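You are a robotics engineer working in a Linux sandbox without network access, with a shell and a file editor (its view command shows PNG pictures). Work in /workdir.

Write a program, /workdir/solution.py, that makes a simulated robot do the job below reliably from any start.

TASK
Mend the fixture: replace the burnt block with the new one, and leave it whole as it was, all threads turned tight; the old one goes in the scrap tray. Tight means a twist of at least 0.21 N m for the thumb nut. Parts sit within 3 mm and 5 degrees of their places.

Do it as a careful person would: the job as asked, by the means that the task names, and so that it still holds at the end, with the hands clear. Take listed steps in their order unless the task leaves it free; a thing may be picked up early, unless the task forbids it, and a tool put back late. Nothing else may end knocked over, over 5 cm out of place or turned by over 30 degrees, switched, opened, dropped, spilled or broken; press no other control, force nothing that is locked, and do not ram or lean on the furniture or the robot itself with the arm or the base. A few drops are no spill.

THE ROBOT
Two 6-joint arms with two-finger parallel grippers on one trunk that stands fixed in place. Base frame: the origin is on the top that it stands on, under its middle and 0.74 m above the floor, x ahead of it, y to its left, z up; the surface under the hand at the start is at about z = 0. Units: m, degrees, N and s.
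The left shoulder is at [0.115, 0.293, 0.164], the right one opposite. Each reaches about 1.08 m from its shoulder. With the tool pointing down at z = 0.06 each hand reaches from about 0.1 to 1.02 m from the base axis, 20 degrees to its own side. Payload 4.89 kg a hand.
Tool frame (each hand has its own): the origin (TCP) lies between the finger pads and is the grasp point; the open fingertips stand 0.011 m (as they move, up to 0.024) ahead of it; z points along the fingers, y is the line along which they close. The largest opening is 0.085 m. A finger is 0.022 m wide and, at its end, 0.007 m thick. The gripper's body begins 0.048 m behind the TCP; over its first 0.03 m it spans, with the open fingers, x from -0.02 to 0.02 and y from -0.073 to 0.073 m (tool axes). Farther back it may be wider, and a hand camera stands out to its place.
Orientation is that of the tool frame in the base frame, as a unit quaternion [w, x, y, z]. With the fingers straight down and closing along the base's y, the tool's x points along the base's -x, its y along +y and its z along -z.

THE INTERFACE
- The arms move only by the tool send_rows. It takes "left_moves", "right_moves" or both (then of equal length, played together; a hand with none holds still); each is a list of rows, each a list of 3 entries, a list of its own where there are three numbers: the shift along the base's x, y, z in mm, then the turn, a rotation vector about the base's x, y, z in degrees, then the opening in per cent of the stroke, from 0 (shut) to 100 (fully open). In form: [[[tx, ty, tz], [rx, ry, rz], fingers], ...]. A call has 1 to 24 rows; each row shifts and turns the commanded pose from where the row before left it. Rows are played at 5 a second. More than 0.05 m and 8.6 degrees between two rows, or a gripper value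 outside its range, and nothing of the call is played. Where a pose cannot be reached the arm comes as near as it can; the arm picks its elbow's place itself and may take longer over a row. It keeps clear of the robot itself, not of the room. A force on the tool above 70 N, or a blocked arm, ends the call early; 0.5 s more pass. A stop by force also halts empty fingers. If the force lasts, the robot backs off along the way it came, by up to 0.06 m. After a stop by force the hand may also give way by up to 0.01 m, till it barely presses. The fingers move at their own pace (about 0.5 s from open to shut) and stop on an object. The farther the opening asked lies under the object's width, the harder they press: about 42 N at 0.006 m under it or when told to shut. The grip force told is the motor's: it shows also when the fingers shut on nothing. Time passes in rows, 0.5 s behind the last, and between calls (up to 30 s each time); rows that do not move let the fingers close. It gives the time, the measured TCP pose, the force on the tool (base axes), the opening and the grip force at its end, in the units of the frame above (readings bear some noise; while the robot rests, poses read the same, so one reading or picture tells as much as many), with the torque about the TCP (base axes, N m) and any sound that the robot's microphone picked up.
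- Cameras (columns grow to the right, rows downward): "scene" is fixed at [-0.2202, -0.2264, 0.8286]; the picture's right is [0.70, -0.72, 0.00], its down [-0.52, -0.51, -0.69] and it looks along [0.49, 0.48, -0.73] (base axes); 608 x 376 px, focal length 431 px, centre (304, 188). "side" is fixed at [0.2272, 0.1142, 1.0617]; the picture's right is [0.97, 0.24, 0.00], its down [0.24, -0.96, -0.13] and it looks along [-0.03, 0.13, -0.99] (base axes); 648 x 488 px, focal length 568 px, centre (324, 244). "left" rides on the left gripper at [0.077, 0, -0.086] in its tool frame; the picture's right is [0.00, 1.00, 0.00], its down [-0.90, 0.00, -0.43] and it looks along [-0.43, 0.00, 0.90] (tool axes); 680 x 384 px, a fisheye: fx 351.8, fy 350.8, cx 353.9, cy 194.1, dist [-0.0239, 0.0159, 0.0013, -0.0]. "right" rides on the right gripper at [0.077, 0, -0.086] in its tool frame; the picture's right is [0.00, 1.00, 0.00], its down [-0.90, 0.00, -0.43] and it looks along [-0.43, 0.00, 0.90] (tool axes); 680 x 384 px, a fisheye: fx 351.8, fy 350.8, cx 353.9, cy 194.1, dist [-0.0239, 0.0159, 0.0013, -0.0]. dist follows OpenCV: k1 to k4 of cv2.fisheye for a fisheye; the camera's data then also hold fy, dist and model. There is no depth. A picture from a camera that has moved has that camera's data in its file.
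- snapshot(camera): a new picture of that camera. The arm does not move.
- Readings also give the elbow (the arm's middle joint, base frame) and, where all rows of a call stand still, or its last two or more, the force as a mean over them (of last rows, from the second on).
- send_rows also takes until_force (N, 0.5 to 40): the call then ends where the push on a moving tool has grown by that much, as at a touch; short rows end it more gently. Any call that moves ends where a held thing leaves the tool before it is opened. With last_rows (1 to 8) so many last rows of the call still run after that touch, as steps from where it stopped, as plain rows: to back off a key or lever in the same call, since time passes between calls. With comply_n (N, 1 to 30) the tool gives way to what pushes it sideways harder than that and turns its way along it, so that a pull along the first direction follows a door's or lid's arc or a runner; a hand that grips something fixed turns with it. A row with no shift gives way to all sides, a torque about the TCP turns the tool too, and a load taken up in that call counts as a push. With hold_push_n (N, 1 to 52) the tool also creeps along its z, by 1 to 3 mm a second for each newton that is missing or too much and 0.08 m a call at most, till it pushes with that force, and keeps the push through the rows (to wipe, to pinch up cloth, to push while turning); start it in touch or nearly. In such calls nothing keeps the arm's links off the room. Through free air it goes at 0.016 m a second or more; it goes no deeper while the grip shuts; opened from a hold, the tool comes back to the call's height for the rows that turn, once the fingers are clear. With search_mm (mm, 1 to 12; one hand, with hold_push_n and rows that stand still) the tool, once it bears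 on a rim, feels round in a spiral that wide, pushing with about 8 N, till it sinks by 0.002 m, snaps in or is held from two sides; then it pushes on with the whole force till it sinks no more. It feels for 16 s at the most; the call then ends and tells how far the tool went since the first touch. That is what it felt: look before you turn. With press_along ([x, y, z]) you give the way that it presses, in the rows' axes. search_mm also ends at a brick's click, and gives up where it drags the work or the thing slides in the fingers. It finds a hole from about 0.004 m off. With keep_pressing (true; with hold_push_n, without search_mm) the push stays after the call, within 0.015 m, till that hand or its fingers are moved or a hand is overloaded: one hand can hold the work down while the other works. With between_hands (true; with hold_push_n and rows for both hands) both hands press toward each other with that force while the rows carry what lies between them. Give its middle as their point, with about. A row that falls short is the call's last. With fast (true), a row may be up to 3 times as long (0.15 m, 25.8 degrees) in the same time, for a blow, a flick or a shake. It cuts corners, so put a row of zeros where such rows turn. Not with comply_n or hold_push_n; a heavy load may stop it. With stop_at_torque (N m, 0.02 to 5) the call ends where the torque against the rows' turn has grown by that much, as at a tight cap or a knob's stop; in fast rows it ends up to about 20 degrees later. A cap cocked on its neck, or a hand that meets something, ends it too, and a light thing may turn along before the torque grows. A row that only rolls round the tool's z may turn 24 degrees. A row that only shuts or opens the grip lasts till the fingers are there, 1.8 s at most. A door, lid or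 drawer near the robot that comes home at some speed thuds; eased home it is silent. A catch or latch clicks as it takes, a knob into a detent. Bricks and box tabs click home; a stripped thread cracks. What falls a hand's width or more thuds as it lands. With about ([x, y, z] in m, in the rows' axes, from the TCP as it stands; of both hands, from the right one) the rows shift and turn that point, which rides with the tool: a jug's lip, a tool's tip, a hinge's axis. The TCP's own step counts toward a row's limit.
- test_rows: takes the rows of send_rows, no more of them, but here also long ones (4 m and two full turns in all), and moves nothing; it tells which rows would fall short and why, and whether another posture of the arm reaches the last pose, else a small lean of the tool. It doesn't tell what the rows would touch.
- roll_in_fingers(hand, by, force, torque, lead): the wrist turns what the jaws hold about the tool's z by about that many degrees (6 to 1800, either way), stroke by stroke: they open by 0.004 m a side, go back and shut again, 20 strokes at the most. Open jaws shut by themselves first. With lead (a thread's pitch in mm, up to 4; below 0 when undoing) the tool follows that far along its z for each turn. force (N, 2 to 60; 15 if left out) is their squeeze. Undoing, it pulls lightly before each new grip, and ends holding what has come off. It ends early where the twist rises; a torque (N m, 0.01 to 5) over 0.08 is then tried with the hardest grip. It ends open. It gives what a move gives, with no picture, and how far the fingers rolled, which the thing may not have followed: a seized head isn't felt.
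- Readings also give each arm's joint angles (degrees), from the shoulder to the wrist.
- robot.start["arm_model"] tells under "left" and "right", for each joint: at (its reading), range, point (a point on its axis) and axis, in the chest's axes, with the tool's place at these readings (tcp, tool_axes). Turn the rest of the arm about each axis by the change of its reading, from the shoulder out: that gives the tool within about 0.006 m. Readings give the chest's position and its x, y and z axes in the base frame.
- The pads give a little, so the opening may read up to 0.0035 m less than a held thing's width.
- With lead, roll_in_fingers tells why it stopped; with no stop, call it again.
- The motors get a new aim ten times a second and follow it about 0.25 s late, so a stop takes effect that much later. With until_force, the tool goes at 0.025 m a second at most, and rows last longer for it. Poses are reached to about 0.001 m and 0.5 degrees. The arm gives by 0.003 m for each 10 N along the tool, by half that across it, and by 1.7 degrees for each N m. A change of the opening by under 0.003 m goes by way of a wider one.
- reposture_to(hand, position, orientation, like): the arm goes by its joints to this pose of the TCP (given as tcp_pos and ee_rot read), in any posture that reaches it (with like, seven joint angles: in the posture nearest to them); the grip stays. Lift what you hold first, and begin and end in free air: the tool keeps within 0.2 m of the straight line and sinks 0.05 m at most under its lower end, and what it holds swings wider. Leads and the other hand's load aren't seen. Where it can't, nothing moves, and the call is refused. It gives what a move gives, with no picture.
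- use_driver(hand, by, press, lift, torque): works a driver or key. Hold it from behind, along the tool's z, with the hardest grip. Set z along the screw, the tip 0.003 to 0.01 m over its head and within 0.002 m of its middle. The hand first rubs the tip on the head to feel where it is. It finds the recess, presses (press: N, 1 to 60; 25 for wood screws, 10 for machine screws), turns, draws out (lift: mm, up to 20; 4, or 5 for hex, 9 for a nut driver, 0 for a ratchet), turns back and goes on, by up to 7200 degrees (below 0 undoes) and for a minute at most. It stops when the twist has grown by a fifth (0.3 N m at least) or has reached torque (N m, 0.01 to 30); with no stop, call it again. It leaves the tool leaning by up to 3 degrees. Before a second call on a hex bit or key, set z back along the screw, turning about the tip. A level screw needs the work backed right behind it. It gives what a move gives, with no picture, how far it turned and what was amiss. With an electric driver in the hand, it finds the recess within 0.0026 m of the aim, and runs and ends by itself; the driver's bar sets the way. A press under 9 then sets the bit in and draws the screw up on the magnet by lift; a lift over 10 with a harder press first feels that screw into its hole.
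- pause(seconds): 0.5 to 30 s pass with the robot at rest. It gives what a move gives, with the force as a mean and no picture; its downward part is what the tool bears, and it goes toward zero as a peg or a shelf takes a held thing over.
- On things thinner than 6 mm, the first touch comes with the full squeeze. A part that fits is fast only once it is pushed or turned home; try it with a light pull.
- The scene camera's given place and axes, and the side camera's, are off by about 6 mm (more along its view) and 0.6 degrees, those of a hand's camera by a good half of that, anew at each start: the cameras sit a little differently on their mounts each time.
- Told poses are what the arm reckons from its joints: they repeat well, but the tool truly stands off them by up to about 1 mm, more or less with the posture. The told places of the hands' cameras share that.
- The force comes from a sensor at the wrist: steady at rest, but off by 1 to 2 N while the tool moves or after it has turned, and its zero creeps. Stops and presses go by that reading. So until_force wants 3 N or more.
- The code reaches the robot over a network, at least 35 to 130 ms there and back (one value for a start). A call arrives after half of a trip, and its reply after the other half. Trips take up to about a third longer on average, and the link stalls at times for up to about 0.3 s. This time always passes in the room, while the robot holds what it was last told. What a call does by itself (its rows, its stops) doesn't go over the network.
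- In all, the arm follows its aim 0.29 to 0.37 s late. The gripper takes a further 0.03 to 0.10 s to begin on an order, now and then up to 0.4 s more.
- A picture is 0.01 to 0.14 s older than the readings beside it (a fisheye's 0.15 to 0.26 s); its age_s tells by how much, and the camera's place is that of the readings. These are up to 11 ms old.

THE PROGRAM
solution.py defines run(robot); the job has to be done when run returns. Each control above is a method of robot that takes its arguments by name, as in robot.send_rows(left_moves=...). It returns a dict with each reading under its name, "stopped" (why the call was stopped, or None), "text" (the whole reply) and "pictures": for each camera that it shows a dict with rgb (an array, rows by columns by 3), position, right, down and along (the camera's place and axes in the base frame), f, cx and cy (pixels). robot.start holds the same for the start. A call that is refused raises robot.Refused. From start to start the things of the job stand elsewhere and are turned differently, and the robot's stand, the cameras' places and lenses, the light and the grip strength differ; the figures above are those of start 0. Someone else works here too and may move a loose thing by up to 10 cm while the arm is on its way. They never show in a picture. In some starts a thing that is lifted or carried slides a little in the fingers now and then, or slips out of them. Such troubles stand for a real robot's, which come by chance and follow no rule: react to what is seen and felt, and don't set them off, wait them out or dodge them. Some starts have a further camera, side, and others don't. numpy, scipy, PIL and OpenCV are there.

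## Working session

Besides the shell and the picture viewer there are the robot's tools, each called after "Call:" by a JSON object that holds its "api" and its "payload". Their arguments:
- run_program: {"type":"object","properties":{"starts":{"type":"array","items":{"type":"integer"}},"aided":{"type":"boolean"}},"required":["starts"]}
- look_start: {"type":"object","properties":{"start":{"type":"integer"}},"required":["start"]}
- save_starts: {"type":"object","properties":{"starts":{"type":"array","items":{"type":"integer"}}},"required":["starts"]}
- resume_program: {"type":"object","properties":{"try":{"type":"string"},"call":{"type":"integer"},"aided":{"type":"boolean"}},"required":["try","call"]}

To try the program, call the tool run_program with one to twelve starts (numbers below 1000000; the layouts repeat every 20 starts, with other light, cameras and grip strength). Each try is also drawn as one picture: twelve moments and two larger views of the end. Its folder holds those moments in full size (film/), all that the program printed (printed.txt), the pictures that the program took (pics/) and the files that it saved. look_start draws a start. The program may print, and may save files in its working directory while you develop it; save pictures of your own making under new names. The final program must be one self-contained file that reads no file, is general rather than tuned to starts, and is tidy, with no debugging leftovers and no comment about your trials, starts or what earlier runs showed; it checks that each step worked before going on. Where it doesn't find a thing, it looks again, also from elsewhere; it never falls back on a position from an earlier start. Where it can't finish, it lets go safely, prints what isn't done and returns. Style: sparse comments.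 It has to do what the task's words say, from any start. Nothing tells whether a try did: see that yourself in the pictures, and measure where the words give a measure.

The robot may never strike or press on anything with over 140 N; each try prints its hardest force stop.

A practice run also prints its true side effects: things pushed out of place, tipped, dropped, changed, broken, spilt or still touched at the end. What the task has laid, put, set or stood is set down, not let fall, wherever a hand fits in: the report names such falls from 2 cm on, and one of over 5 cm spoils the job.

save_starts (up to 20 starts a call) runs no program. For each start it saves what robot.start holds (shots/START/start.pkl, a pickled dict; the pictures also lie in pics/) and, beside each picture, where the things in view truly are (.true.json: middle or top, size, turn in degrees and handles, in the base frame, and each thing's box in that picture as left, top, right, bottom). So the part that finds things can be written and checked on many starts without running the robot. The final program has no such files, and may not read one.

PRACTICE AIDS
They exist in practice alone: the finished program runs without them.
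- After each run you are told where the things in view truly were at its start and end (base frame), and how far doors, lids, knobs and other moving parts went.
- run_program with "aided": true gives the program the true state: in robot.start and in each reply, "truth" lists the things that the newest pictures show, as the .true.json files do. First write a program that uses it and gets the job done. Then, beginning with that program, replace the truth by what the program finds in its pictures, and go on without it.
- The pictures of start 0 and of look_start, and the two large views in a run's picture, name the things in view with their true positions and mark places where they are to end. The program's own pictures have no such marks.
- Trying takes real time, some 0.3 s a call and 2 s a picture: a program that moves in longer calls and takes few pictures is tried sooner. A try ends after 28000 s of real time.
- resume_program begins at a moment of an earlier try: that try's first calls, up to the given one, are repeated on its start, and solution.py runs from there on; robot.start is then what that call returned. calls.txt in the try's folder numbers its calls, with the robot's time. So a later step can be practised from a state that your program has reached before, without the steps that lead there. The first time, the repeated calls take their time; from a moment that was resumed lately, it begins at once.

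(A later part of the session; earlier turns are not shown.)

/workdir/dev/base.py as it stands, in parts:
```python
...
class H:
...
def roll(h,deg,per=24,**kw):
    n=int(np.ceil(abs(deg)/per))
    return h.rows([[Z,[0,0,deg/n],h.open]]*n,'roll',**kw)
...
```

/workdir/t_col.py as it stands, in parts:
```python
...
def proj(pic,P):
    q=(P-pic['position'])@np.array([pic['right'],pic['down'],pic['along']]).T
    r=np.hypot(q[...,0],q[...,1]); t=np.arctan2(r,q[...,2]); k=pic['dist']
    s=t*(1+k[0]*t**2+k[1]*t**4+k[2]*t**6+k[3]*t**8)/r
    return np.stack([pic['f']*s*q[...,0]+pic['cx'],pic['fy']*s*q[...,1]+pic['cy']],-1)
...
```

View /workdir/v/m.png

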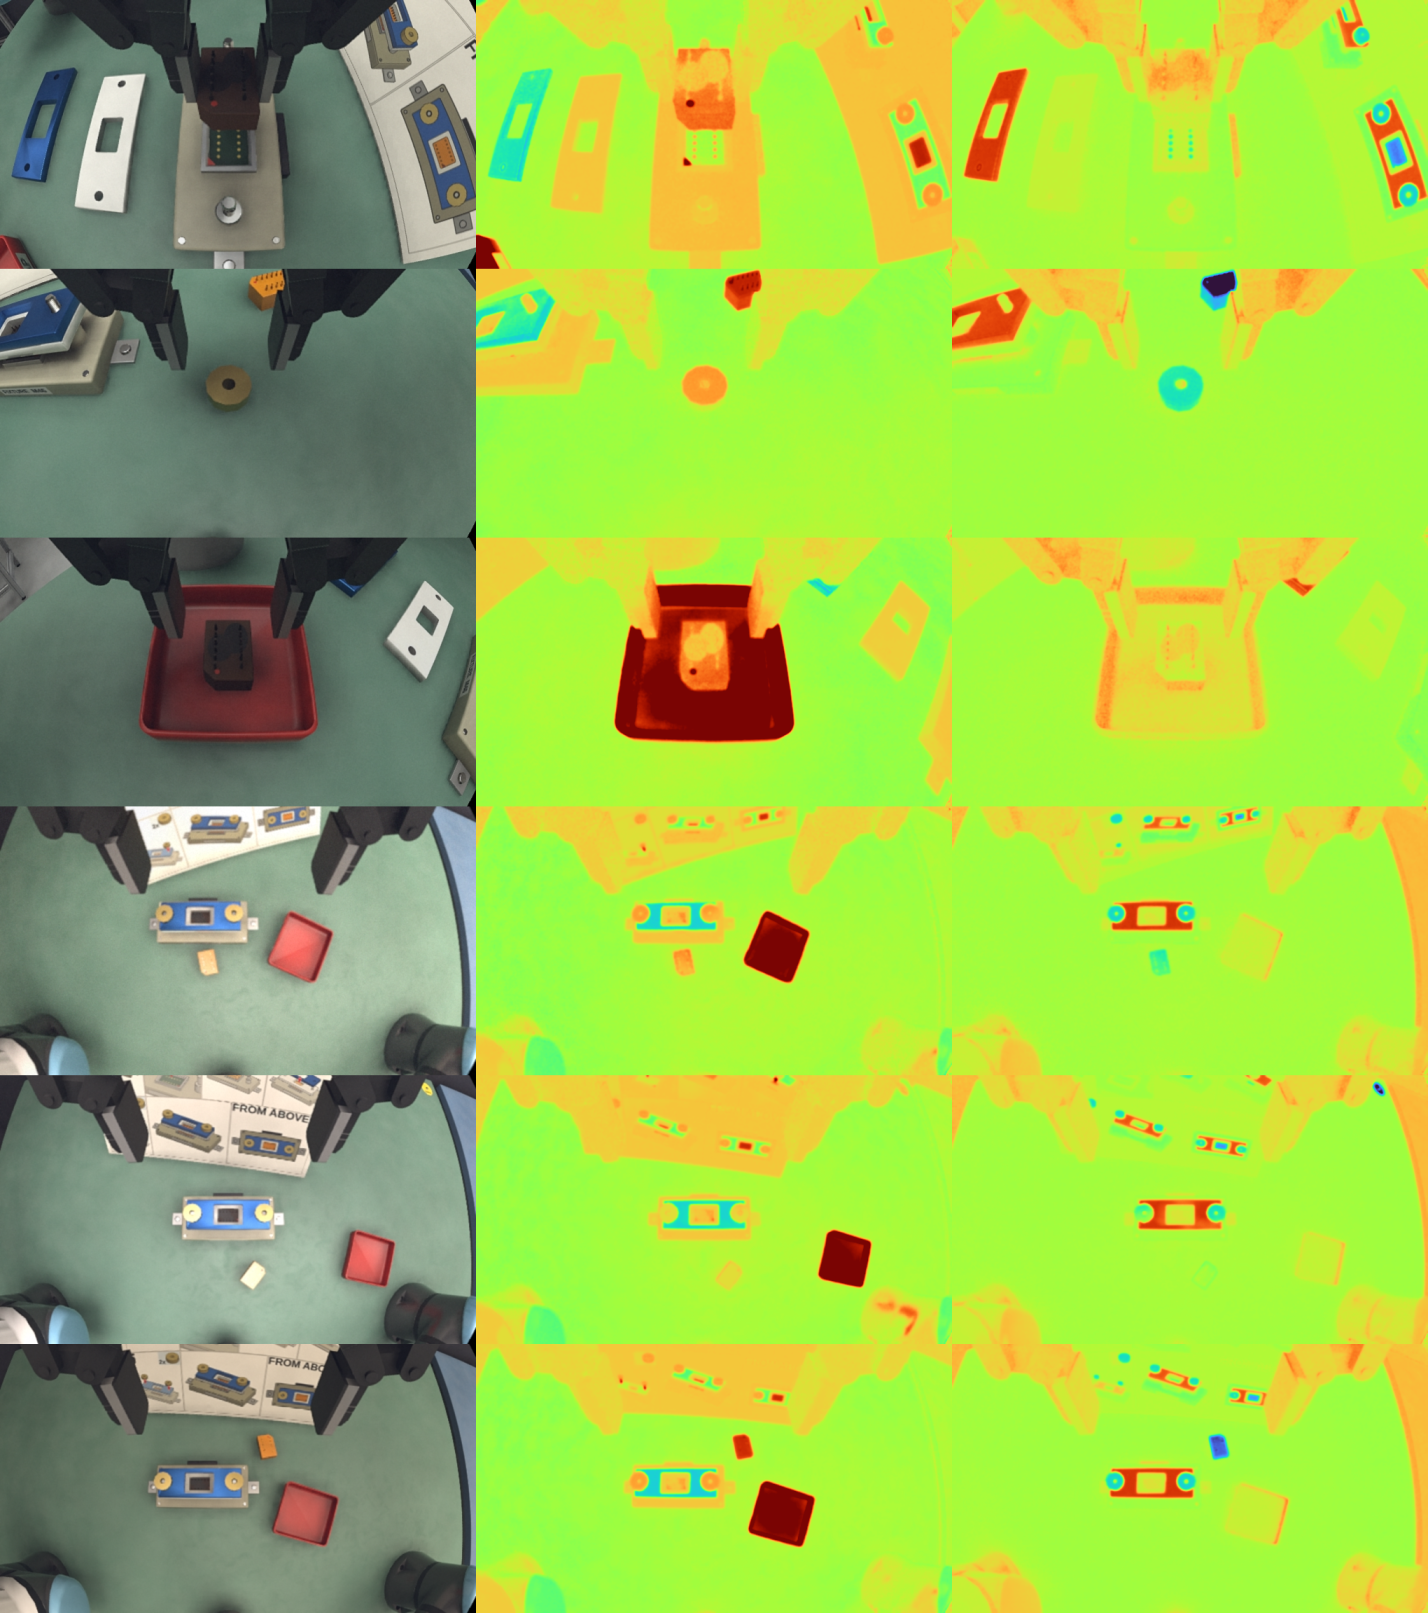

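```bash
cd /workdir && cat > src/a_vision.py <<'E'
"""Mends the fixture: takes it apart, swaps the burnt block for the new one and builds it up again.

Poses are 4 x 4 matrices in the base frame. A part's origin is the middle of its foot. A hand's
frame is its tool frame turned z up: the fingers close along y and the camera sits on the -x side.
"""
from itertools import product

import cv2
import numpy as np
from numpy.linalg import inv, norm
from scipy import ndimage
from scipy.optimize import least_squares, minimize
from scipy.spatial.transform import Rotation


# ---------------------------------------------------------------- geometry

def pose(shift=(0, 0, 0), turn=(0, 0, 0)):
    matrix = np.eye(4)
    matrix[:3, :3] = Rotation.from_rotvec(turn, degrees=True).as_matrix()
    matrix[:3, 3] = shift
    return matrix


def flat(x=0.0, y=0.0, z=0.0, yaw=0.0):
    return pose((x, y, z), (0, 0, yaw))


def carry(matrix, points):
    return np.asarray(points) @ matrix[:3, :3].T + matrix[:3, 3]


def yaw_of(matrix):
    return np.degrees(np.arctan2(matrix[1, 0] - matrix[0, 1], matrix[0, 0] + matrix[1, 1]))


def tilt_of(matrix):
    return np.degrees(np.arccos(np.clip(matrix[2, 2], -1, 1)))


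def wrap(angle, period=360):
    return (angle + period / 2) % period - period / 2


def spread(half, step):
    count = int(round(half / step))
    return np.arange(-count, count + 1) * step


def rectangle(length, width):
    return np.array([[1, 1], [-1, 1], [-1, -1], [1, -1]]) * [length / 2, width / 2]


def circle(radius, x=0.0, count=12):
    angles = np.linspace(0, 2 * np.pi, count, endpoint=False)
    return np.c_[x + radius * np.cos(angles), radius * np.sin(angles)]


def walk(polygon, step):
    """Evenly spaced points along a closed polygon, with their directions."""
    points, directions = [], []
    for a, b in zip(polygon, np.roll(polygon, -1, axis=0)):
        count = max(1, int(norm(b - a) / step))
        points += [a + (b - a) * (i + 0.5) / count for i in range(count)]
        directions += [(b - a) / norm(b - a)] * count
    return np.array(points), np.array(directions)


def at_height(points, z):
    return np.c_[points, np.full(len(points), z)]


class Shape:
    """A prism with holes. An edge sample holds its place, its direction and two face normals."""

    def __init__(self, outline, low, high, holes=(), height=None):
        self.outline, self.low, self.high = outline, low, high
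        self.height = height or high
        self.length, self.width = np.ptp(outline, axis=0)
        samples = []
        for polygon in (outline, *holes):
            for point, (dx, dy) in zip(*walk(polygon, 0.002)):
                for z, up in ((high, 1), (low, -1)):
                    side = (dy, -dx, 0) if polygon is outline else (0, 0, up)
                    samples.append([(*point, z), (dx, dy, 0), (0, 0, up), side])
        self.edges = np.array(samples)

    def hull(self, step=0.005):
        rim = np.r_[self.outline, walk(self.outline, step)[0]]
        return np.r_[at_height(rim, 0), at_height(rim, self.height)]


STUD_X, STUD_TOP = 0.058, 0.072
STUD_HOLES = [circle(0.0045, STUD_X), circle(0.0045, -STUD_X)]
NUT = Shape(circle(0.0148, count=48), 0.006, 0.016, [circle(0.004)])
FRAME = Shape(rectangle(0.14, 0.05), 0, 0.01, [rectangle(0.049, 0.035), *STUD_HOLES])
GUIDE = Shape(rectangle(0.14, 0.05), 0, 0.01, [rectangle(0.036, 0.024), *STUD_HOLES])
BLOCK = Shape(np.array([[22, 15], [-22, 15], [-22, -15], [15, -15], [22, -8]]) / 1000,
              0, 0.018, height=0.024)
TRAY = Shape(rectangle(0.11, 0.1), 0, 0.025)
BASE = Shape(rectangle(0.17, 0.08), 0, 0.022)
LEAFLET = np.array([[0, 0.21, 0], [0, -0.21, 0], [0.135, -0.21, 0.265], [0.135, 0.21, 0.265]])


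def finger_reach(width):
    """How far the fingertips stand below the TCP at this opening."""
    return np.interp(width, (0, 0.03, 0.05, 0.068, 0.085), (0.0243, 0.0239, 0.0212, 0.017, 0.0113))


# ---------------------------------------------------------------- vision

# Tests on log(R/G), log(B/G) and log(G), each relative to the mat.
COLOURS = {
    'mat': lambda r, b, g: (abs(r) < 0.1) & (abs(b) < 0.09) & (g > -1.0),
    'blue': lambda r, b, g: (b > 0.25) & (b - r > 0.35),
    'brass': lambda r, b, g: (b < -0.09) & (r > 0.08) & (r < 0.5),
    'orange': lambda r, b, g: (b < -0.12) & (r > 0.38),
    'white': lambda r, b, g: (r > 0.12) & (r < 0.36) & (b > 0.035) & (b < 0.22) & (g > -0.3),
    'paper': lambda r, b, g: (r > 0.12) & (r < 0.36) & (b > -0.06) & (b < 0.18) & (g > -0.2),
    'red': lambda r, b, g: (r > 0.6) & (b > -0.08),
    'charred': lambda r, b, g: (r > 0.2) & (r < 0.75) & (g < -0.8),
}


class View:
    """One picture of a hand camera."""

    def __init__(self, picture, hand, width, mount):
        self.told = np.eye(4)
        self.told[:3] = np.array([picture[k] for k in ('right', 'down', 'along', 'position')]).T
        self.camera = self.told @ mount
        self.hand = hand
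        self.focal = np.array([picture['f'], picture['fy']])
        self.centre = np.array([picture['cx'], picture['cy']])
        self.dist = np.array(picture['dist'], float)
        rgb = np.asarray(picture['rgb'], np.float32)
        self.size = rgb.shape[:2]
        self.sharp = cv2.GaussianBlur(rgb, (0, 0), 0.7)
        logs = np.log(cv2.GaussianBlur(rgb, (0, 0), 1.0) + 6)
        red, green, blue = np.moveaxis(logs, 2, 0)
        mat = (green > red + 0.08) & (green > blue - 0.02) & (green > np.log(50))
        logs = logs - np.median(logs[mat] if mat.any() else logs.reshape(-1, 3), axis=0)
        red, green, blue = np.moveaxis(logs, 2, 0)
        self.tints = np.array([red - green, blue - green, green])
        soft = np.log(cv2.GaussianBlur(rgb, (0, 0), 1.5) + 20)
        self.slopes = np.stack(np.gradient(soft, axis=(1, 0)), axis=-1)
        self.blind = self.finger_mask(width)

    def radius(self, angle):
        return angle * np.polyval([*self.dist[::-1], 1], angle ** 2)

    def pixels(self, local):
        across = np.hypot(local[..., 0], local[..., 1]) + 1e-12
        scale = self.radius(np.minimum(np.arctan2(across, local[..., 2]), 1.6)) / across
        return local[..., :2] * scale[..., None] * self.focal + self.centre

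    def project(self, points):
        return self.pixels(carry(inv(self.camera), points))

    def on_plane(self, pixels, z):
        plane = (np.asarray(pixels, float) - self.centre) / self.focal
        radii = norm(plane, axis=1) + 1e-12
        table = np.linspace(0, 1.6, 400)
        angles = np.interp(radii, self.radius(table), table)
        rays = np.c_[plane * (np.sin(angles) / radii)[:, None], np.cos(angles)]
        rays = rays @ self.camera[:3, :3].T
        lengths = (z - self.camera[2, 3]) / np.minimum(rays[:, 2], -0.05)
        return (self.camera[:3, 3] + rays * lengths[:, None])[:, :2]

    def index(self, pixels):
        columns, rows = np.moveaxis(np.rint(pixels).astype(int), -1, 0)
        return rows.clip(0, self.size[0] - 1), columns.clip(0, self.size[1] - 1)

    def cover(self, points):
        """Mask of the convex body with these points."""
        mask = np.zeros(self.size, np.uint8)
        cv2.fillConvexPoly(mask, cv2.convexHull(np.rint(self.project(points)).astype(np.int32)), 1)
        return mask > 0

    def cover_flat(self, corners):
        """Mask of a large flat polygon, whose sides the lens bends."""
        steps = np.linspace(0, 1, 8, endpoint=False)[:, None]
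        rim = np.concatenate([a + steps * (b - a) for a, b in zip(corners, np.roll(corners, -1, 0))])
        mask = np.zeros(self.size, np.uint8)
        cv2.fillPoly(mask, [np.rint(self.project(rim) * 8).astype(np.int32)], 1, shift=3)
        return mask > 0

    def finger_mask(self, width):
        mask = np.ones(self.size, bool)
        mask[3:-3, 3:-3] = False
        tip, inner = -finger_reach(width), width / 2
        for side in (1, -1):
            pad = product((-0.012, 0.012), (side * (inner - 0.001), side * (inner + 0.011)),
                          (tip - 0.001, tip + 0.05))
            link = product((-0.02, 0.02), (side * (inner + 0.006), side * (inner + 0.032)),
                           (tip + 0.039, tip + 0.07))
            knuckle = product((-0.02, 0.02), (side * (inner + 0.01), side * 0.078),
                              (tip + 0.056, tip + 0.1))
            for corners in (pad, link, knuckle):
                mask |= self.cover(carry(self.hand, list(corners)))
        return mask

    def mask(self, colour):
        return COLOURS[colour](*self.tints) & ~self.blind

    def tint_at(self, points):
        rows, columns = self.index(self.project(points))
        return self.tints[:, rows, columns]

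    def edges(self, shape, place):
        """The edge samples that face the camera: model points, pixels and pixel normals."""
        local = inv(self.camera) @ place
        points, directions = shape.edges[:, 0], shape.edges[:, 1]
        sight = inv(local)[:3, 3] - points
        facing = np.einsum('nkj,nj->nk', shape.edges[:, 2:], sight / norm(sight, axis=1)[:, None])
        seen = facing.max(axis=1) > 0.2
        points, directions = points[seen], directions[seen]
        pixels = self.pixels(carry(local, points))
        along = self.pixels(carry(local, points + 1e-4 * directions)) - pixels
        along /= norm(along, axis=1)[:, None] + 1e-12
        return points, pixels, along[:, ::-1] * (1, -1)

    def nearest_edges(self, pixels, normals, reach):
        """Offsets along the normals to the clearest edge within reach, and its contrast."""
        steps = spread(reach + 1, 0.5)
        spots = (pixels[:, None] + steps[:, None] * normals[:, None]).astype(np.float32)
        profile = cv2.remap(self.sharp, spots[..., 0], spots[..., 1], cv2.INTER_CUBIC)
        slope, steps = norm(profile[:, 2:] - profile[:, :-2], axis=2), steps[2:-2]
        before, here, after = slope[:, :-2], slope[:, 1:-1], slope[:, 2:]
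        peaks = np.where((here >= before) & (here > after), here, 0)
        best = np.arange(len(pixels)), np.argmax(peaks * np.exp(-(steps / reach) ** 2), axis=1)
        bend = np.minimum(before[best] - 2 * here[best] + after[best], -1e-6)
        between = np.clip(0.25 * (before[best] - after[best]) / bend, -0.25, 0.25)
        return steps[best[1]] + between, peaks[best]


def blobs(view, mask, shape, z):
    """Rough poses of the patches in a mask that are about as large as the shape, best first."""
    closed = cv2.morphologyEx(mask.astype(np.uint8), cv2.MORPH_CLOSE, np.ones((5, 5), np.uint8))
    found = []
    for contour in cv2.findContours(closed, cv2.RETR_EXTERNAL, cv2.CHAIN_APPROX_NONE)[0]:
        if cv2.contourArea(contour) < 40:
            continue
        rim = view.on_plane(contour[:, 0], z + (shape.low + shape.high) / 2)
        middle, (length, width), yaw = cv2.minAreaRect((rim * 1000).astype(np.float32))
        if length < width:
            length, width, yaw = width, length, yaw + 90
        misfit = norm(np.log(np.array([length / shape.length, width / shape.width]) / 1000 + 1e-6))
        found.append((misfit, flat(middle[0] / 1000, middle[1] / 1000, z, yaw)))
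    return sorted(found, key=lambda entry: entry[0])


def sweep(view, shape, places, shifts):
    """The one of these places, moved by one of these shifts, whose edges match the picture best."""
    best = (-1.0, places[0])
    moves = np.asarray(shifts) @ view.camera[:3, :3]
    for place in places:
        points, _, normals = view.edges(shape, place)
        stride = 1 + len(points) // 140
        points, normals = points[::stride], normals[::stride]
        spots = view.index(view.pixels(carry(inv(view.camera) @ place, points) + moves[:, None]))
        slopes = view.slopes[spots]
        across = norm(np.einsum('snck,nk->snc', slopes, normals), axis=2)
        along = norm(np.einsum('snck,nk->snc', slopes, normals[:, ::-1] * (1, -1)), axis=2)
        match = np.maximum(across - 1.5 * along, 0)
        scores = np.where(view.blind[spots], 0.25, match / (match + 0.04)).mean(axis=1)
        if scores.max() > best[0]:
            best = (scores.max(), pose(shifts[int(scores.argmax())]) @ place)
    return best[1]


def fit_edges(views, shape, model, count):
    """Fits count numbers, scaled to a unit prior; model(numbers, view) is the shape's pose there.

    Gives the numbers and the share of the shape's edges that the pictures bear out.
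    """
    numbers, support = np.zeros(count), 0.0
    for reach in (4, 2.5, 1.5, 1.5):
        matches, total = [], 0
        for view in views:
            points, pixels, normals = view.edges(shape, model(numbers, view))
            offsets, contrast = view.nearest_edges(pixels, normals, reach)
            open_to_view = ~view.blind[view.index(pixels)]
            keep = open_to_view & (contrast > 2.5)
            total += max(open_to_view.sum(), 0.4 * len(points))
            aims = pixels + offsets[:, None] * normals
            weights = np.minimum(contrast / 12, 1)
            matches.append((view, points[keep], aims[keep], normals[keep], weights[keep]))

        def gaps(values):
            return np.concatenate([
                ((view.project(carry(model(values, view), points)) - aims) * normals).sum(axis=1)
                for view, points, aims, normals, _ in matches])

        def residuals(values):
            errors = gaps(values)
            softened = errors / np.sqrt(1 + (errors / (0.5 * reach)) ** 2)
            return np.r_[softened * np.concatenate([match[4] for match in matches]), values]

        numbers = least_squares(residuals, numbers, max_nfev=12).x
        support = (abs(gaps(numbers)) < 0.8).sum() / total
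    return numbers, support


def refine(view, shape, place, play):
    """Edge fit about a place; play is the prior spread in x, y, z (m) and about them (degrees)."""
    def model(numbers, _):
        change = numbers * play
        return pose(place[:3, 3] + change[:3], change[3:]) @ pose(-place[:3, 3]) @ place

    numbers, support = fit_edges([view], shape, model, 6)
    return model(numbers, view), support
E
cat > tv.py <<'E'
import pickle,glob,sys,time
exec(open('/workdir/src/a_vision.py').read())
np.set_printoptions(precision=2,suppress=True,linewidth=170)
def load(path,mount=np.eye(4)):
    s=pickle.load(open(path,'rb')); H=np.eye(4); H[:3,:3]=(Rotation.from_quat(s['q'])*Rotation.from_quat([0,1,0,0])).as_matrix(); H[:3,3]=s['p']
    v=View(s['pic'],H,s['w'],mount); v.rgb=s['pic']['rgb']; v.truth=s['truth']; return v
def true(v,name,i=0):
    t=[t for t in v.truth if t['name']==name][i]; return flat(*t['centre'][:2],t['foot_top_z'][0],t['yaw'])
def draw(v,items=(),sc=2,crop=None,tag=''):
    im=v.rgb[...,::-1].copy(); 
    e=v.blind^ndimage.binary_erosion(v.blind); im[e]=(255,0,255)
    im=cv2.resize(im,None,fx=sc,fy=sc,interpolation=cv2.INTER_CUBIC); allp=[]
    for shape,place in items:
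        _,px,n=v.edges(shape,place); off,c=v.nearest_edges(px,n,1.5); allp.append(px)
        for p,o,k in zip(px,off,c): cv2.circle(im,tuple(np.rint(((p+0.5)*sc-0.5)*8).astype(int)),7,(0,255,0) if abs(o)<0.8 and k>2.5 else (0,0,255),-1,cv2.LINE_AA,3)
    if crop:
        c=(np.concatenate(allp).mean(0)*sc); im=cv2.getRectSubPix(im,crop,tuple(map(float,c.round())))
    im=np.ascontiguousarray(im[::-1,::-1]); cv2.putText(im,tag,(4,16),0,0.5,(0,255,255),1); return im
def mont(ims,cols,name='v/m.png'):
    while len(ims)%cols: ims.append(ims[0]*0)
    cv2.imwrite(name,np.vstack([np.hstack(ims[i:i+cols]) for i in range(0,len(ims),cols)]))
def fmt(T): return f"[{T[0,3]*1000:.2f} {T[1,3]*1000:.2f} {T[2,3]*1000:.2f} y{yaw_of(T):.2f} t{tilt_of(T):.1f}]"
E
cat > t1.py <<'E'
from tv import *
def calibrate(views,guess):
    seen=[]
    for v in views:
        p=sweep(v,FRAME,[guess@flat(yaw=a) for a in spread(6,1.5)],list(product(spread(0.015,0.0015),spread(0.015,0.0015),(-0.005,0,0.005))))
        seen.append(refine(v,FRAME,p,np.array([.003,.003,.004,1,1,2])))
    scale=np.array([.003,.003,.004,.5,.5,.5,.01,.01,0,0,0,5])
    def parts(n):
        n=n*scale; return pose(n[:3],n[3:6]), guess@pose(n[6:9],n[9:])
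    def model(n,v):
        m,f=parts(n); return v.camera@inv(v.told@m)@f
    corners=at_height(FRAME.outline,0.01)
    n0=least_squares(lambda n:np.r_[np.ravel([carry(model(n,v),corners)-carry(s[0],corners) for v,s in zip(views,seen)])/0.0005,n],np.zeros(12)).x
    n,sup=fit_edges(views,FRAME,lambda n,v:model(n0+n,v),12)
    return *parts(n0+n),sup,[s[1] for s in seen],(n0+n)*scale
if __name__=='__main__':
  ims=[];M={}
  for run in sorted(glob.glob('runs/006_*'))+['runs/004_start4']:
    t=time.time()
    views=[load(f'{run}/shot_c{y}.pkl') for y in (-90,0,90,180)]
    T=true(views[1],'nest frame')
    m,f,sup,ss,n=calibrate(views,T@flat(0.005,-0.004,0,3)); M[run]=m
    print(run[5:],fmt(inv(T)@f),round(sup,2),np.array(ss),n[:3]*1000,n[3:6],round(time.time()-t,1))
    if run[-2:] in('t0','t4'):
        ims+=[draw(load(f'{run}/shot_c{y}.pkl',m),[(FRAME,f)],2.4,(900,760)) for y in (0,90)]
  mont(ims,2); pickle.dump(M,open('mounts.pkl','wb'))
E
python t1.py
```

```text
006_start0 [-0.45 -0.49 0.00 y0.50 t0.0] 0.63 [0.77 0.7  0.71 0.64] [ 2.86  1.64 -6.19] [ 0.28 -0.48 -0.37] 2.2
006_start11 [-0.49 -0.59 0.00 y0.33 t0.0] 0.63 [0.73 0.76 0.69 0.69] [ 2.21  0.21 -1.97] [ 0.92 -0.   -0.09] 2.0
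006_start12 [-0.08 -1.10 0.00 y-0.03 t0.0] 0.67 [0.59 0.78 0.72 0.71] [ 4.71 -2.83 -8.31] [ 0.49 -0.28 -0.2 ] 2.1
006_start13 [0.10 -1.15 0.00 y0.32 t0.0] 0.65 [0.72 0.59 0.74 0.64] [ 1.53  0.88 -2.45] [ 0.38 -0.14 -0.16] 1.7
006_start14 [0.76 0.45 0.00 y0.40 t0.0] 0.66 [0.75 0.72 0.77 0.71] [ 4.11 -0.24 -5.11] [ 0.62 -0.49 -0.44] 1.9
006_start15 [-0.95 0.07 0.00 y0.26 t0.0] 0.71 [0.76 0.73 0.78 0.67] [ 0.44  3.57 -7.29] [ 0.81 -0.31 -0.18] 2.1
006_start16 [1.30 -0.72 0.00 y0.24 t0.0] 0.4 [0.49 0.57 0.54 0.61] [-0.82  5.09  5.5 ] [ 0.12  0.59 -0.45] 2.0
006_start19 [0.01 0.30 0.00 y0.00 t0.0] 0.71 [0.72 0.73 0.84 0.7 ] [ 2.44  1.08 -6.99] [ 0.48 -0.6  -0.46] 2.3
006_start2 [-0.98 -0.16 0.00 y0.35 t0.0] 0.72 [0.81 0.77 0.74 0.73] [ 3.5  -1.78  1.6 ] [ 0.66  0.25 -0.03] 2.5
006_start5 [0.76 -0.43 0.00 y0.15 t0.0] 0.71 [0.75 0.76 0.71 0.67] [ 2.41  2.33 -1.62] [ 1.   -0.33 -0.27] 2.7
006_start7 [1.04 0.41 0.00 y0.06 t0.0] 0.66 [0.78 0.76 0.71 0.62] [-0.03 -2.11 -4.61] [0.33 0.08 0.08] 2.7
006_start8 [-0.15 -0.02 0.00 y0.17 t0.0] 0.72 [0.72 0.76 0.74 0.65] [ 0.81  1.52 -3.72] [ 0.9  -0.52 -0.21] 1.8
004_start4 [-0.32 -0.82 0.00 y0.10 t0.0] 0.73 [0.76 0.68 0.76 0.78] [ 0.19 -4.   -0.24] [-0.89 -0.09 -0.13] 1.9
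```

View /workdir/v/m.png

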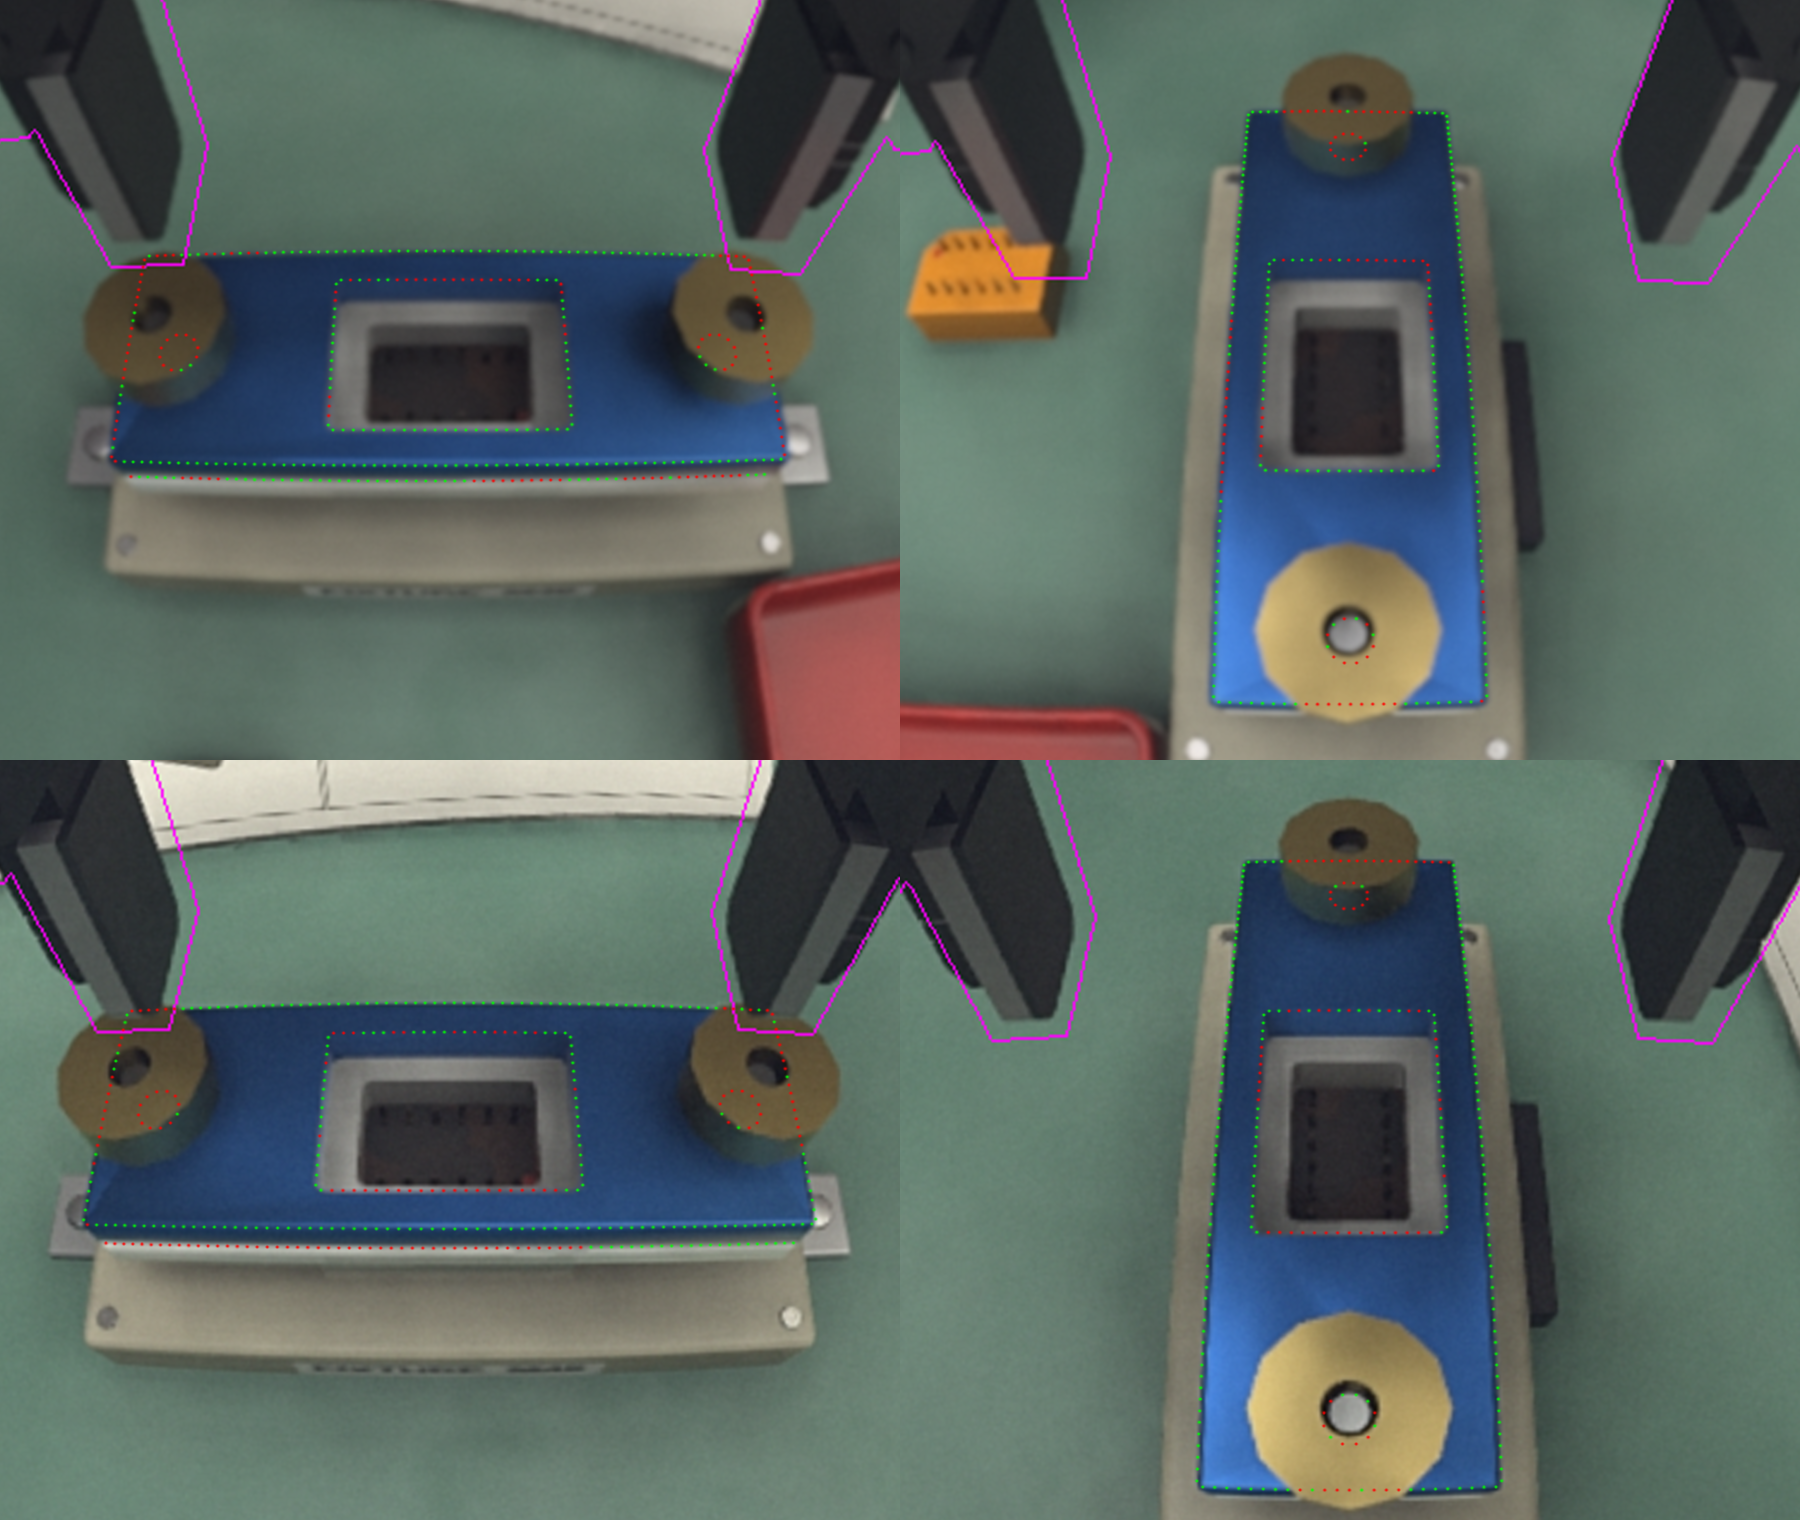

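```bash
cd /workdir && cat > t2.py <<'E'
from tv import *
M=pickle.load(open('mounts.pkl','rb'))
class G: pass
def group(poly,z,side_only=False,inner=False,sel=None,step=0.0015):
    s=[]
    for p,(dx,dy) in zip(*walk(poly,step)):
        if sel and not sel(p): continue
        s.append([(*p,z),(dx,dy,0),(0,0,-1 if side_only else 1),(-dy,dx,0) if inner else (dy,-dx,0)])
    g=G(); g.edges=np.array(s); return g
mid=lambda p:abs(p[0])<0.035
groups={'ftop':group(FRAME.outline,0.06,sel=lambda p:abs(p[1])>0.0249),'fbot':group(FRAME.outline,0.05,True,sel=lambda p:abs(p[1])>0.0249),
 'wtopL':group(rectangle(.049,.035),0.06,inner=True,sel=lambda p:abs(p[0])<0.021),'wtopS':group(rectangle(.049,.035),0.06,inner=True,sel=lambda p:abs(p[1])<0.014),
 'wbotL':group(rectangle(.049,.035),0.05,True,True,sel=lambda p:abs(p[0])<0.018),'wbotS':group(rectangle(.049,.035),0.05,True,True,sel=lambda p:abs(p[1])<0.012),
 'gL':group(rectangle(.036,.024),0.05,inner=True,sel=lambda p:abs(p[0])<0.014),'gS':group(rectangle(.036,.024),0.05,inner=True,sel=lambda p:abs(p[1])<0.009),
 'nut1':group(circle(0.0148,0.058,48),0.076),'nut2':group(circle(0.0148,-0.058,48),0.076),'h1':group(circle(0.004,0.058,16),0.076,inner=True),'h2':group(circle(0.004,-0.058,16),0.076,inner=True),
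 'base':group(BASE.outline,0.022,sel=lambda p:abs(p[1])>0.0399 and abs(p[0])<0.075)}
names=[n+k for n in groups for k in ('_sil','_cr')]
R=[]
for run in M:
    views=[load(f'{run}/shot_c{y}.pkl',M[run]) for y in (-90,0,90,180)]
    T=true(views[1],'nest frame'); T[2,3]=0; f0=views[0].focal.copy(); c0=views[0].centre.copy()
    sc=np.r_[[.004]*3,[.5]*3,.002,.002,1, 0.01,0.002,3,3,[0.0005]*len(names)]
    x=np.zeros(len(sc)); x[:3]=M[run][:3,3]/.004; x[3:6]=Rotation.from_matrix(M[run][:3,:3]).as_rotvec(degrees=True)/.5
    def setup(x):
        p=x*sc
        for v in views: v.camera=v.told@pose(p[:3],p[3:6]); v.focal=f0*(1+p[9]+np.array([0,p[10]])); v.centre=c0+p[11:13]
        return T@flat(p[6],p[7],0,p[8]),p[13:]
    for reach in (4,3,2,1.5):
        F,off=setup(x); ms=[]
        for v in views:
            L=[]
            for gi,(n,g) in enumerate(groups.items()):
                e=g.edges; sight=inv(F)[:3]@v.camera[:,3]-e[:,0]; sight/=norm(sight,axis=1)[:,None]
                fs=(e[:,3]*sight).sum(1); vis=(e[:,2,2]>0)|(fs>0.25)
                if n=='base': vis&=fs>-0.3
                if n in('gL','gS'): vis&=fs>-0.1
                if not vis.any(): continue
                e=e[vis]; k=2*gi+(fs[vis]>0.15)
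                P=e[:,0]+e[:,3]*off[k][:,None]; px=v.project(carry(F,P)); al=v.project(carry(F,P+1e-4*e[:,1]))-px; al/=norm(al,axis=1)[:,None]; nn=al[:,::-1]*(1,-1)
                o,c=v.nearest_edges(px,nn,reach); keep=(c>4)&((fs[vis]<0.02)|(fs[vis]>0.25))
                L.append((e[keep,0],e[keep,3],k[keep],(px+o[:,None]*nn)[keep],nn[keep]))
            ms.append([np.concatenate(a) for a in zip(*L)])
        def gaps(x):
            F,off=setup(x)
            return np.concatenate([((v.project(carry(F,P+N*off[k][:,None]))-a)*nn).sum(1) for v,(P,N,k,a,nn) in zip(views,ms)])
        x=least_squares(lambda x:np.r_[(lambda g:g/np.sqrt(1+(g/(.4*reach))**2))(gaps(x))/0.5,x],x,max_nfev=10).x
    p=x*sc; print(run[5:],'mount',p[:3]*1000,p[3:6],'F',p[6:8]*1000,round(p[8],2),'f%',p[9:11]*100,'c',p[11:13],'mad',round(np.median(abs(gaps(x))),2)); R.append(p[13:]*1000)
R=np.array(R)
print(' | '.join(f'{n} {m:.2f}±{s:.2f}' for n,m,s in zip(names,np.median(R,0),R.std(0))))
E
python t2.py
```

```text
006_start0 mount [ 0.76 -1.17 -5.56] [-0.62  0.28  0.02] F [-0.61 -0.5 ] 0.17 f% [1.68 0.15] c [ 0.9  -0.66] mad 0.21
006_start11 mount [ 1.73 -3.41 -0.07] [-0.48  0.28 -0.19] F [-0.62 -0.58] 0.15 f% [0.88 0.28] c [1.23 0.9 ] mad 0.25
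006_start12 mount [ 4.43 -2.68 -3.91] [ 0.38  0.08 -0.04] F [-0.21 -0.89] -0.25 f% [-0.48 -0.4 ] c [2.38 1.14] mad 0.25
006_start13 mount [ 1.08 -1.68  0.14] [-0.73  0.15  0.05] F [ 0.05 -1.07] 0.01 f% [0.49 0.12] c [1.5  1.22] mad 0.21
006_start14 mount [ 2.41 -3.83 -2.54] [-0.59  0.15 -0.29] F [0.54 0.51] 0.25 f% [0.62 0.37] c [ 1.31 -0.56] mad 0.23
006_start15 mount [-1.09  0.84 -6.77] [-0.04  0.1  -0.13] F [-1.04  0.15] 0.14 f% [1.54 0.27] c [ 0.1  -0.75] mad 0.21
006_start16 mount [-3.32  9.61  3.77] [0.88 0.39 0.15] F [ 0.82 -0.76] -0.35 f% [0.97 0.04] c [-6.02  4.65] mad 0.27
006_start19 mount [ 1.23 -1.9  -6.18] [-0.97 -0.03  0.03] F [-0.15  0.36] -0.52 f% [1.46 0.16] c [1.59 2.18] mad 0.19
006_start2 mount [ 1.72 -4.72  1.79] [-0.29  0.52 -0.53] F [-0.97 -0.1 ] 0.87 f% [2.04 0.4 ] c [-0.89 -1.07] mad 0.23
006_start5 mount [ 2.08 -0.71 -0.99] [-0.52 -0.15  0.52] F [ 0.63 -0.38] -0.74 f% [1.75 0.24] c [1.1  2.47] mad 0.17
006_start7 mount [ 0.02 -4.53 -2.12] [-0.99  0.08  0.46] F [0.63 0.54] -0.58 f% [0.77 0.36] c [0.66 2.2 ] mad 0.21
006_start8 mount [-1.2  -2.   -2.61] [-0.41 -0.05 -0.21] F [-0.2   0.06] 0.23 f% [1.31 0.1 ] c [-0.64  0.49] mad 0.21
004_start4 mount [ 0.25 -3.06  0.51] [-0.62  0.1  -0.08] F [-0.46 -0.78] 0.04 f% [0.59 0.31] c [ 1.27 -0.56] mad 0.17
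ftop_sil -0.20±0.19 | ftop_cr -0.47±0.21 | fbot_sil 0.00±0.00 | fbot_cr -1.05±0.32 | wtopL_sil 0.10±0.39 | wtopL_cr -0.27±0.31 | wtopS_sil 0.23±0.25 | wtopS_cr -0.19±0.21 | wbotL_sil -0.00±0.00 | wbotL_cr -0.49±0.55 | wbotS_sil -0.00±0.00 | wbotS_cr -0.51±0.26 | gL_sil 0.00±0.00 | gL_cr -0.16±0.31 | gS_sil 0.00±0.00 | gS_cr -0.17±0.39 | nut1_sil 0.10±0.11 | nut1_cr -0.17±0.17 | nut2_sil 0.08±0.10 | nut2_cr -0.23±0.10 | h1_sil -0.21±0.15 | h1_cr -0.33±0.19 | h2_sil -0.20±0.34 | h2_cr -0.40±0.14 | base_sil -0.82±0.13 | base_cr 0.00±0.00
```

```bash
cd /workdir && sed -e 's/\[.004\]\*3,\[.5\]\*3/[.004]*3,[.02]*3/; s#x\[3:6\]=.*$#x[3:6]=0#; s/0.01,0.002,3,3/0.01,0.00001,.03,.03/' t2.py > t2b.py && python - <<'E'
s=open('/workdir/t2b.py').read()
s=s.replace("for reach in (4,3,2,1.5):","""if len(sys.argv)>1:
        for v in views: v.sharp=cv2.GaussianBlur((v.rgb.astype('f4')/100)**2.2*100,(0,0),0.7)
    cp=[(v,v.project(carry(T,at_height(FRAME.outline*0.8,0.065)))) for v in views]
    def r0(x):
        F,_=setup(x); return np.r_[np.ravel([v.project(carry(F,at_height(FRAME.outline*0.8,0.065)))-c for v,c in cp]),x]
    x=least_squares(r0,x).x
    for reach in (4,3,2,1.5):""")
open('/workdir/t2b.py','w').write(s)
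E
python t2b.py > /tmp/a.txt & python t2b.py lin > /tmp/b.txt; wait; cat /tmp/a.txt; echo; awk '{print $NF}' /tmp/b.txt | head -13 | tr '\n' ' '; tail -1 /tmp/b.txt
python - <<'E'
from tv import *
ims=[]
for n,c in (('Pheld',(340,100)),('Plaid',(350,200)),('Pheld',(350,270)),('Gheld',(350,100)),('Aheld',(355,270)),('Aheld',(500,190))):
    v=load(f'runs/004_start4/shot_{n}.pkl'); ims.append(cv2.resize(cv2.getRectSubPix(v.rgb[...,::-1].copy(),(180,130),c),None,fx=3.2,fy=3.2,interpolation=cv2.INTER_CUBIC)[::-1,::-1])
mont(ims,3)
E
```

```text
006_start0 mount [ 1.28  0.95 -4.22] [-0.01 -0.   -0.  ] F [-0.6  -0.52] 0.2 f% [ 0.61 -0.  ] c [ 0. -0.] mad 0.23
006_start11 mount [ 1.99 -2.49  0.87] [-0.01 -0.   -0.  ] F [-0.62 -0.58] -0.06 f% [0.27 0.  ] c [ 0. -0.] mad 0.26
006_start12 mount [ 3.37 -4.05 -4.89] [-0.   -0.02 -0.01] F [-0.22 -0.89] -0.25 f% [ 0.11 -0.  ] c [ 0.01 -0.  ] mad 0.24
006_start13 mount [ 0.83 -0.17  2.37] [-0.02 -0.01 -0.01] F [ 0.06 -1.07] 0.08 f% [-1.02 -0.  ] c [ 0.   -0.01] mad 0.22
006_start14 mount [ 2.32 -1.86  0.09] [-0.02 -0.03 -0.02] F [0.54 0.5 ] -0.0 f% [-1.15 -0.  ] c [ 0.01 -0.01] mad 0.23
006_start15 mount [-0.83  1.29 -6.65] [-0.  0.  0.] F [-1.04  0.15] -0.01 f% [1.51 0.  ] c [-0. -0.] mad 0.21
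006_start16 mount [1.81 5.41 6.79] [-0.    0.01  0.  ] F [ 0.84 -0.75] -0.35 f% [-0.78 -0.  ] c [-0. -0.] mad 0.31
006_start19 mount [ 0.4  -0.05 -3.01] [-0.02 -0.04 -0.02] F [-0.14  0.36] -0.42 f% [-0.57 -0.  ] c [ 0.01 -0.  ] mad 0.21
006_start2 mount [ 3.61 -3.46  2.46] [-0.01  0.06  0.03] F [-0.97 -0.11] 0.18 f% [1.56 0.  ] c [-0.02 -0.  ] mad 0.25
006_start5 mount [ 1.1  -0.41  0.15] [-0.   -0.02 -0.01] F [ 0.62 -0.37] -0.13 f% [1.1 0. ] c [0.01 0.  ] mad 0.17
006_start7 mount [-0.18 -2.75  0.83] [-0.02  0.03  0.02] F [0.64 0.55] -0.12 f% [-1.13 -0.  ] c [-0.01 -0.  ] mad 0.24
006_start8 mount [-0.99 -1.05 -1.28] [-0.01 -0.01 -0.  ] F [-0.19  0.06] 0.01 f% [ 0.34 -0.  ] c [ 0. -0.] mad 0.22
004_start4 mount [ 0.01 -1.18  2.38] [-0.03 -0.02 -0.01] F [-0.46 -0.77] -0.01 f% [-0.89 -0.  ] c [ 0.01 -0.01] mad 0.21
ftop_sil -0.16±0.32 | ftop_cr -0.44±0.13 | fbot_sil 0.00±0.00 | fbot_cr -0.98±0.40 | wtopL_sil 0.09±0.28 | wtopL_cr -0.20±0.47 | wtopS_sil 0.22±0.13 | wtopS_cr -0.22±0.36 | wbotL_sil -0.00±0.00 | wbotL_cr -0.37±0.68 | wbotS_sil 0.00±0.00 | wbotS_cr -0.41±0.51 | gL_sil -0.00±0.00 | gL_cr -0.08±0.29 | gS_sil -0.00±0.00 | gS_cr -0.12±0.66 | nut1_sil 0.16±0.12 | nut1_cr -0.28±0.12 | nut2_sil 0.15±0.16 | nut2_cr -0.36±0.10 | h1_sil -0.11±0.09 | h1_cr -0.44±0.20 | h2_sil -0.11±0.12 | h2_cr -0.51±0.17 | base_sil -0.67±0.18 | base_cr 0.00±0.00

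0.22 0.25 0.26 0.22 0.22 0.2 0.47 0.2 0.25 0.19 0.25 0.21 0.21 ftop_sil -0.10±0.52 | ftop_cr -0.43±0.28 | fbot_sil 0.00±0.00 | fbot_cr -0.73±0.54 | wtopL_sil 0.17±0.64 | wtopL_cr -0.19±0.41 | wtopS_sil 0.27±0.27 | wtopS_cr -0.26±0.40 | wbotL_sil -0.00±0.00 | wbotL_cr -0.04±0.50 | wbotS_sil -0.00±0.00 | wbotS_cr -0.05±0.48 | gL_sil -0.00±0.00 | gL_cr -0.20±0.65 | gS_sil -0.00±0.00 | gS_cr -0.16±0.62 | nut1_sil -0.06±0.17 | nut1_cr -0.31±0.38 | nut2_sil 0.06±0.26 | nut2_cr -0.28±0.31 | h1_sil -0.34±0.15 | h1_cr -0.49±0.28 | h2_sil -0.28±0.16 | h2_cr -0.51±0.31 | base_sil -0.86±0.14 | base_cr 0.00±0.00
```

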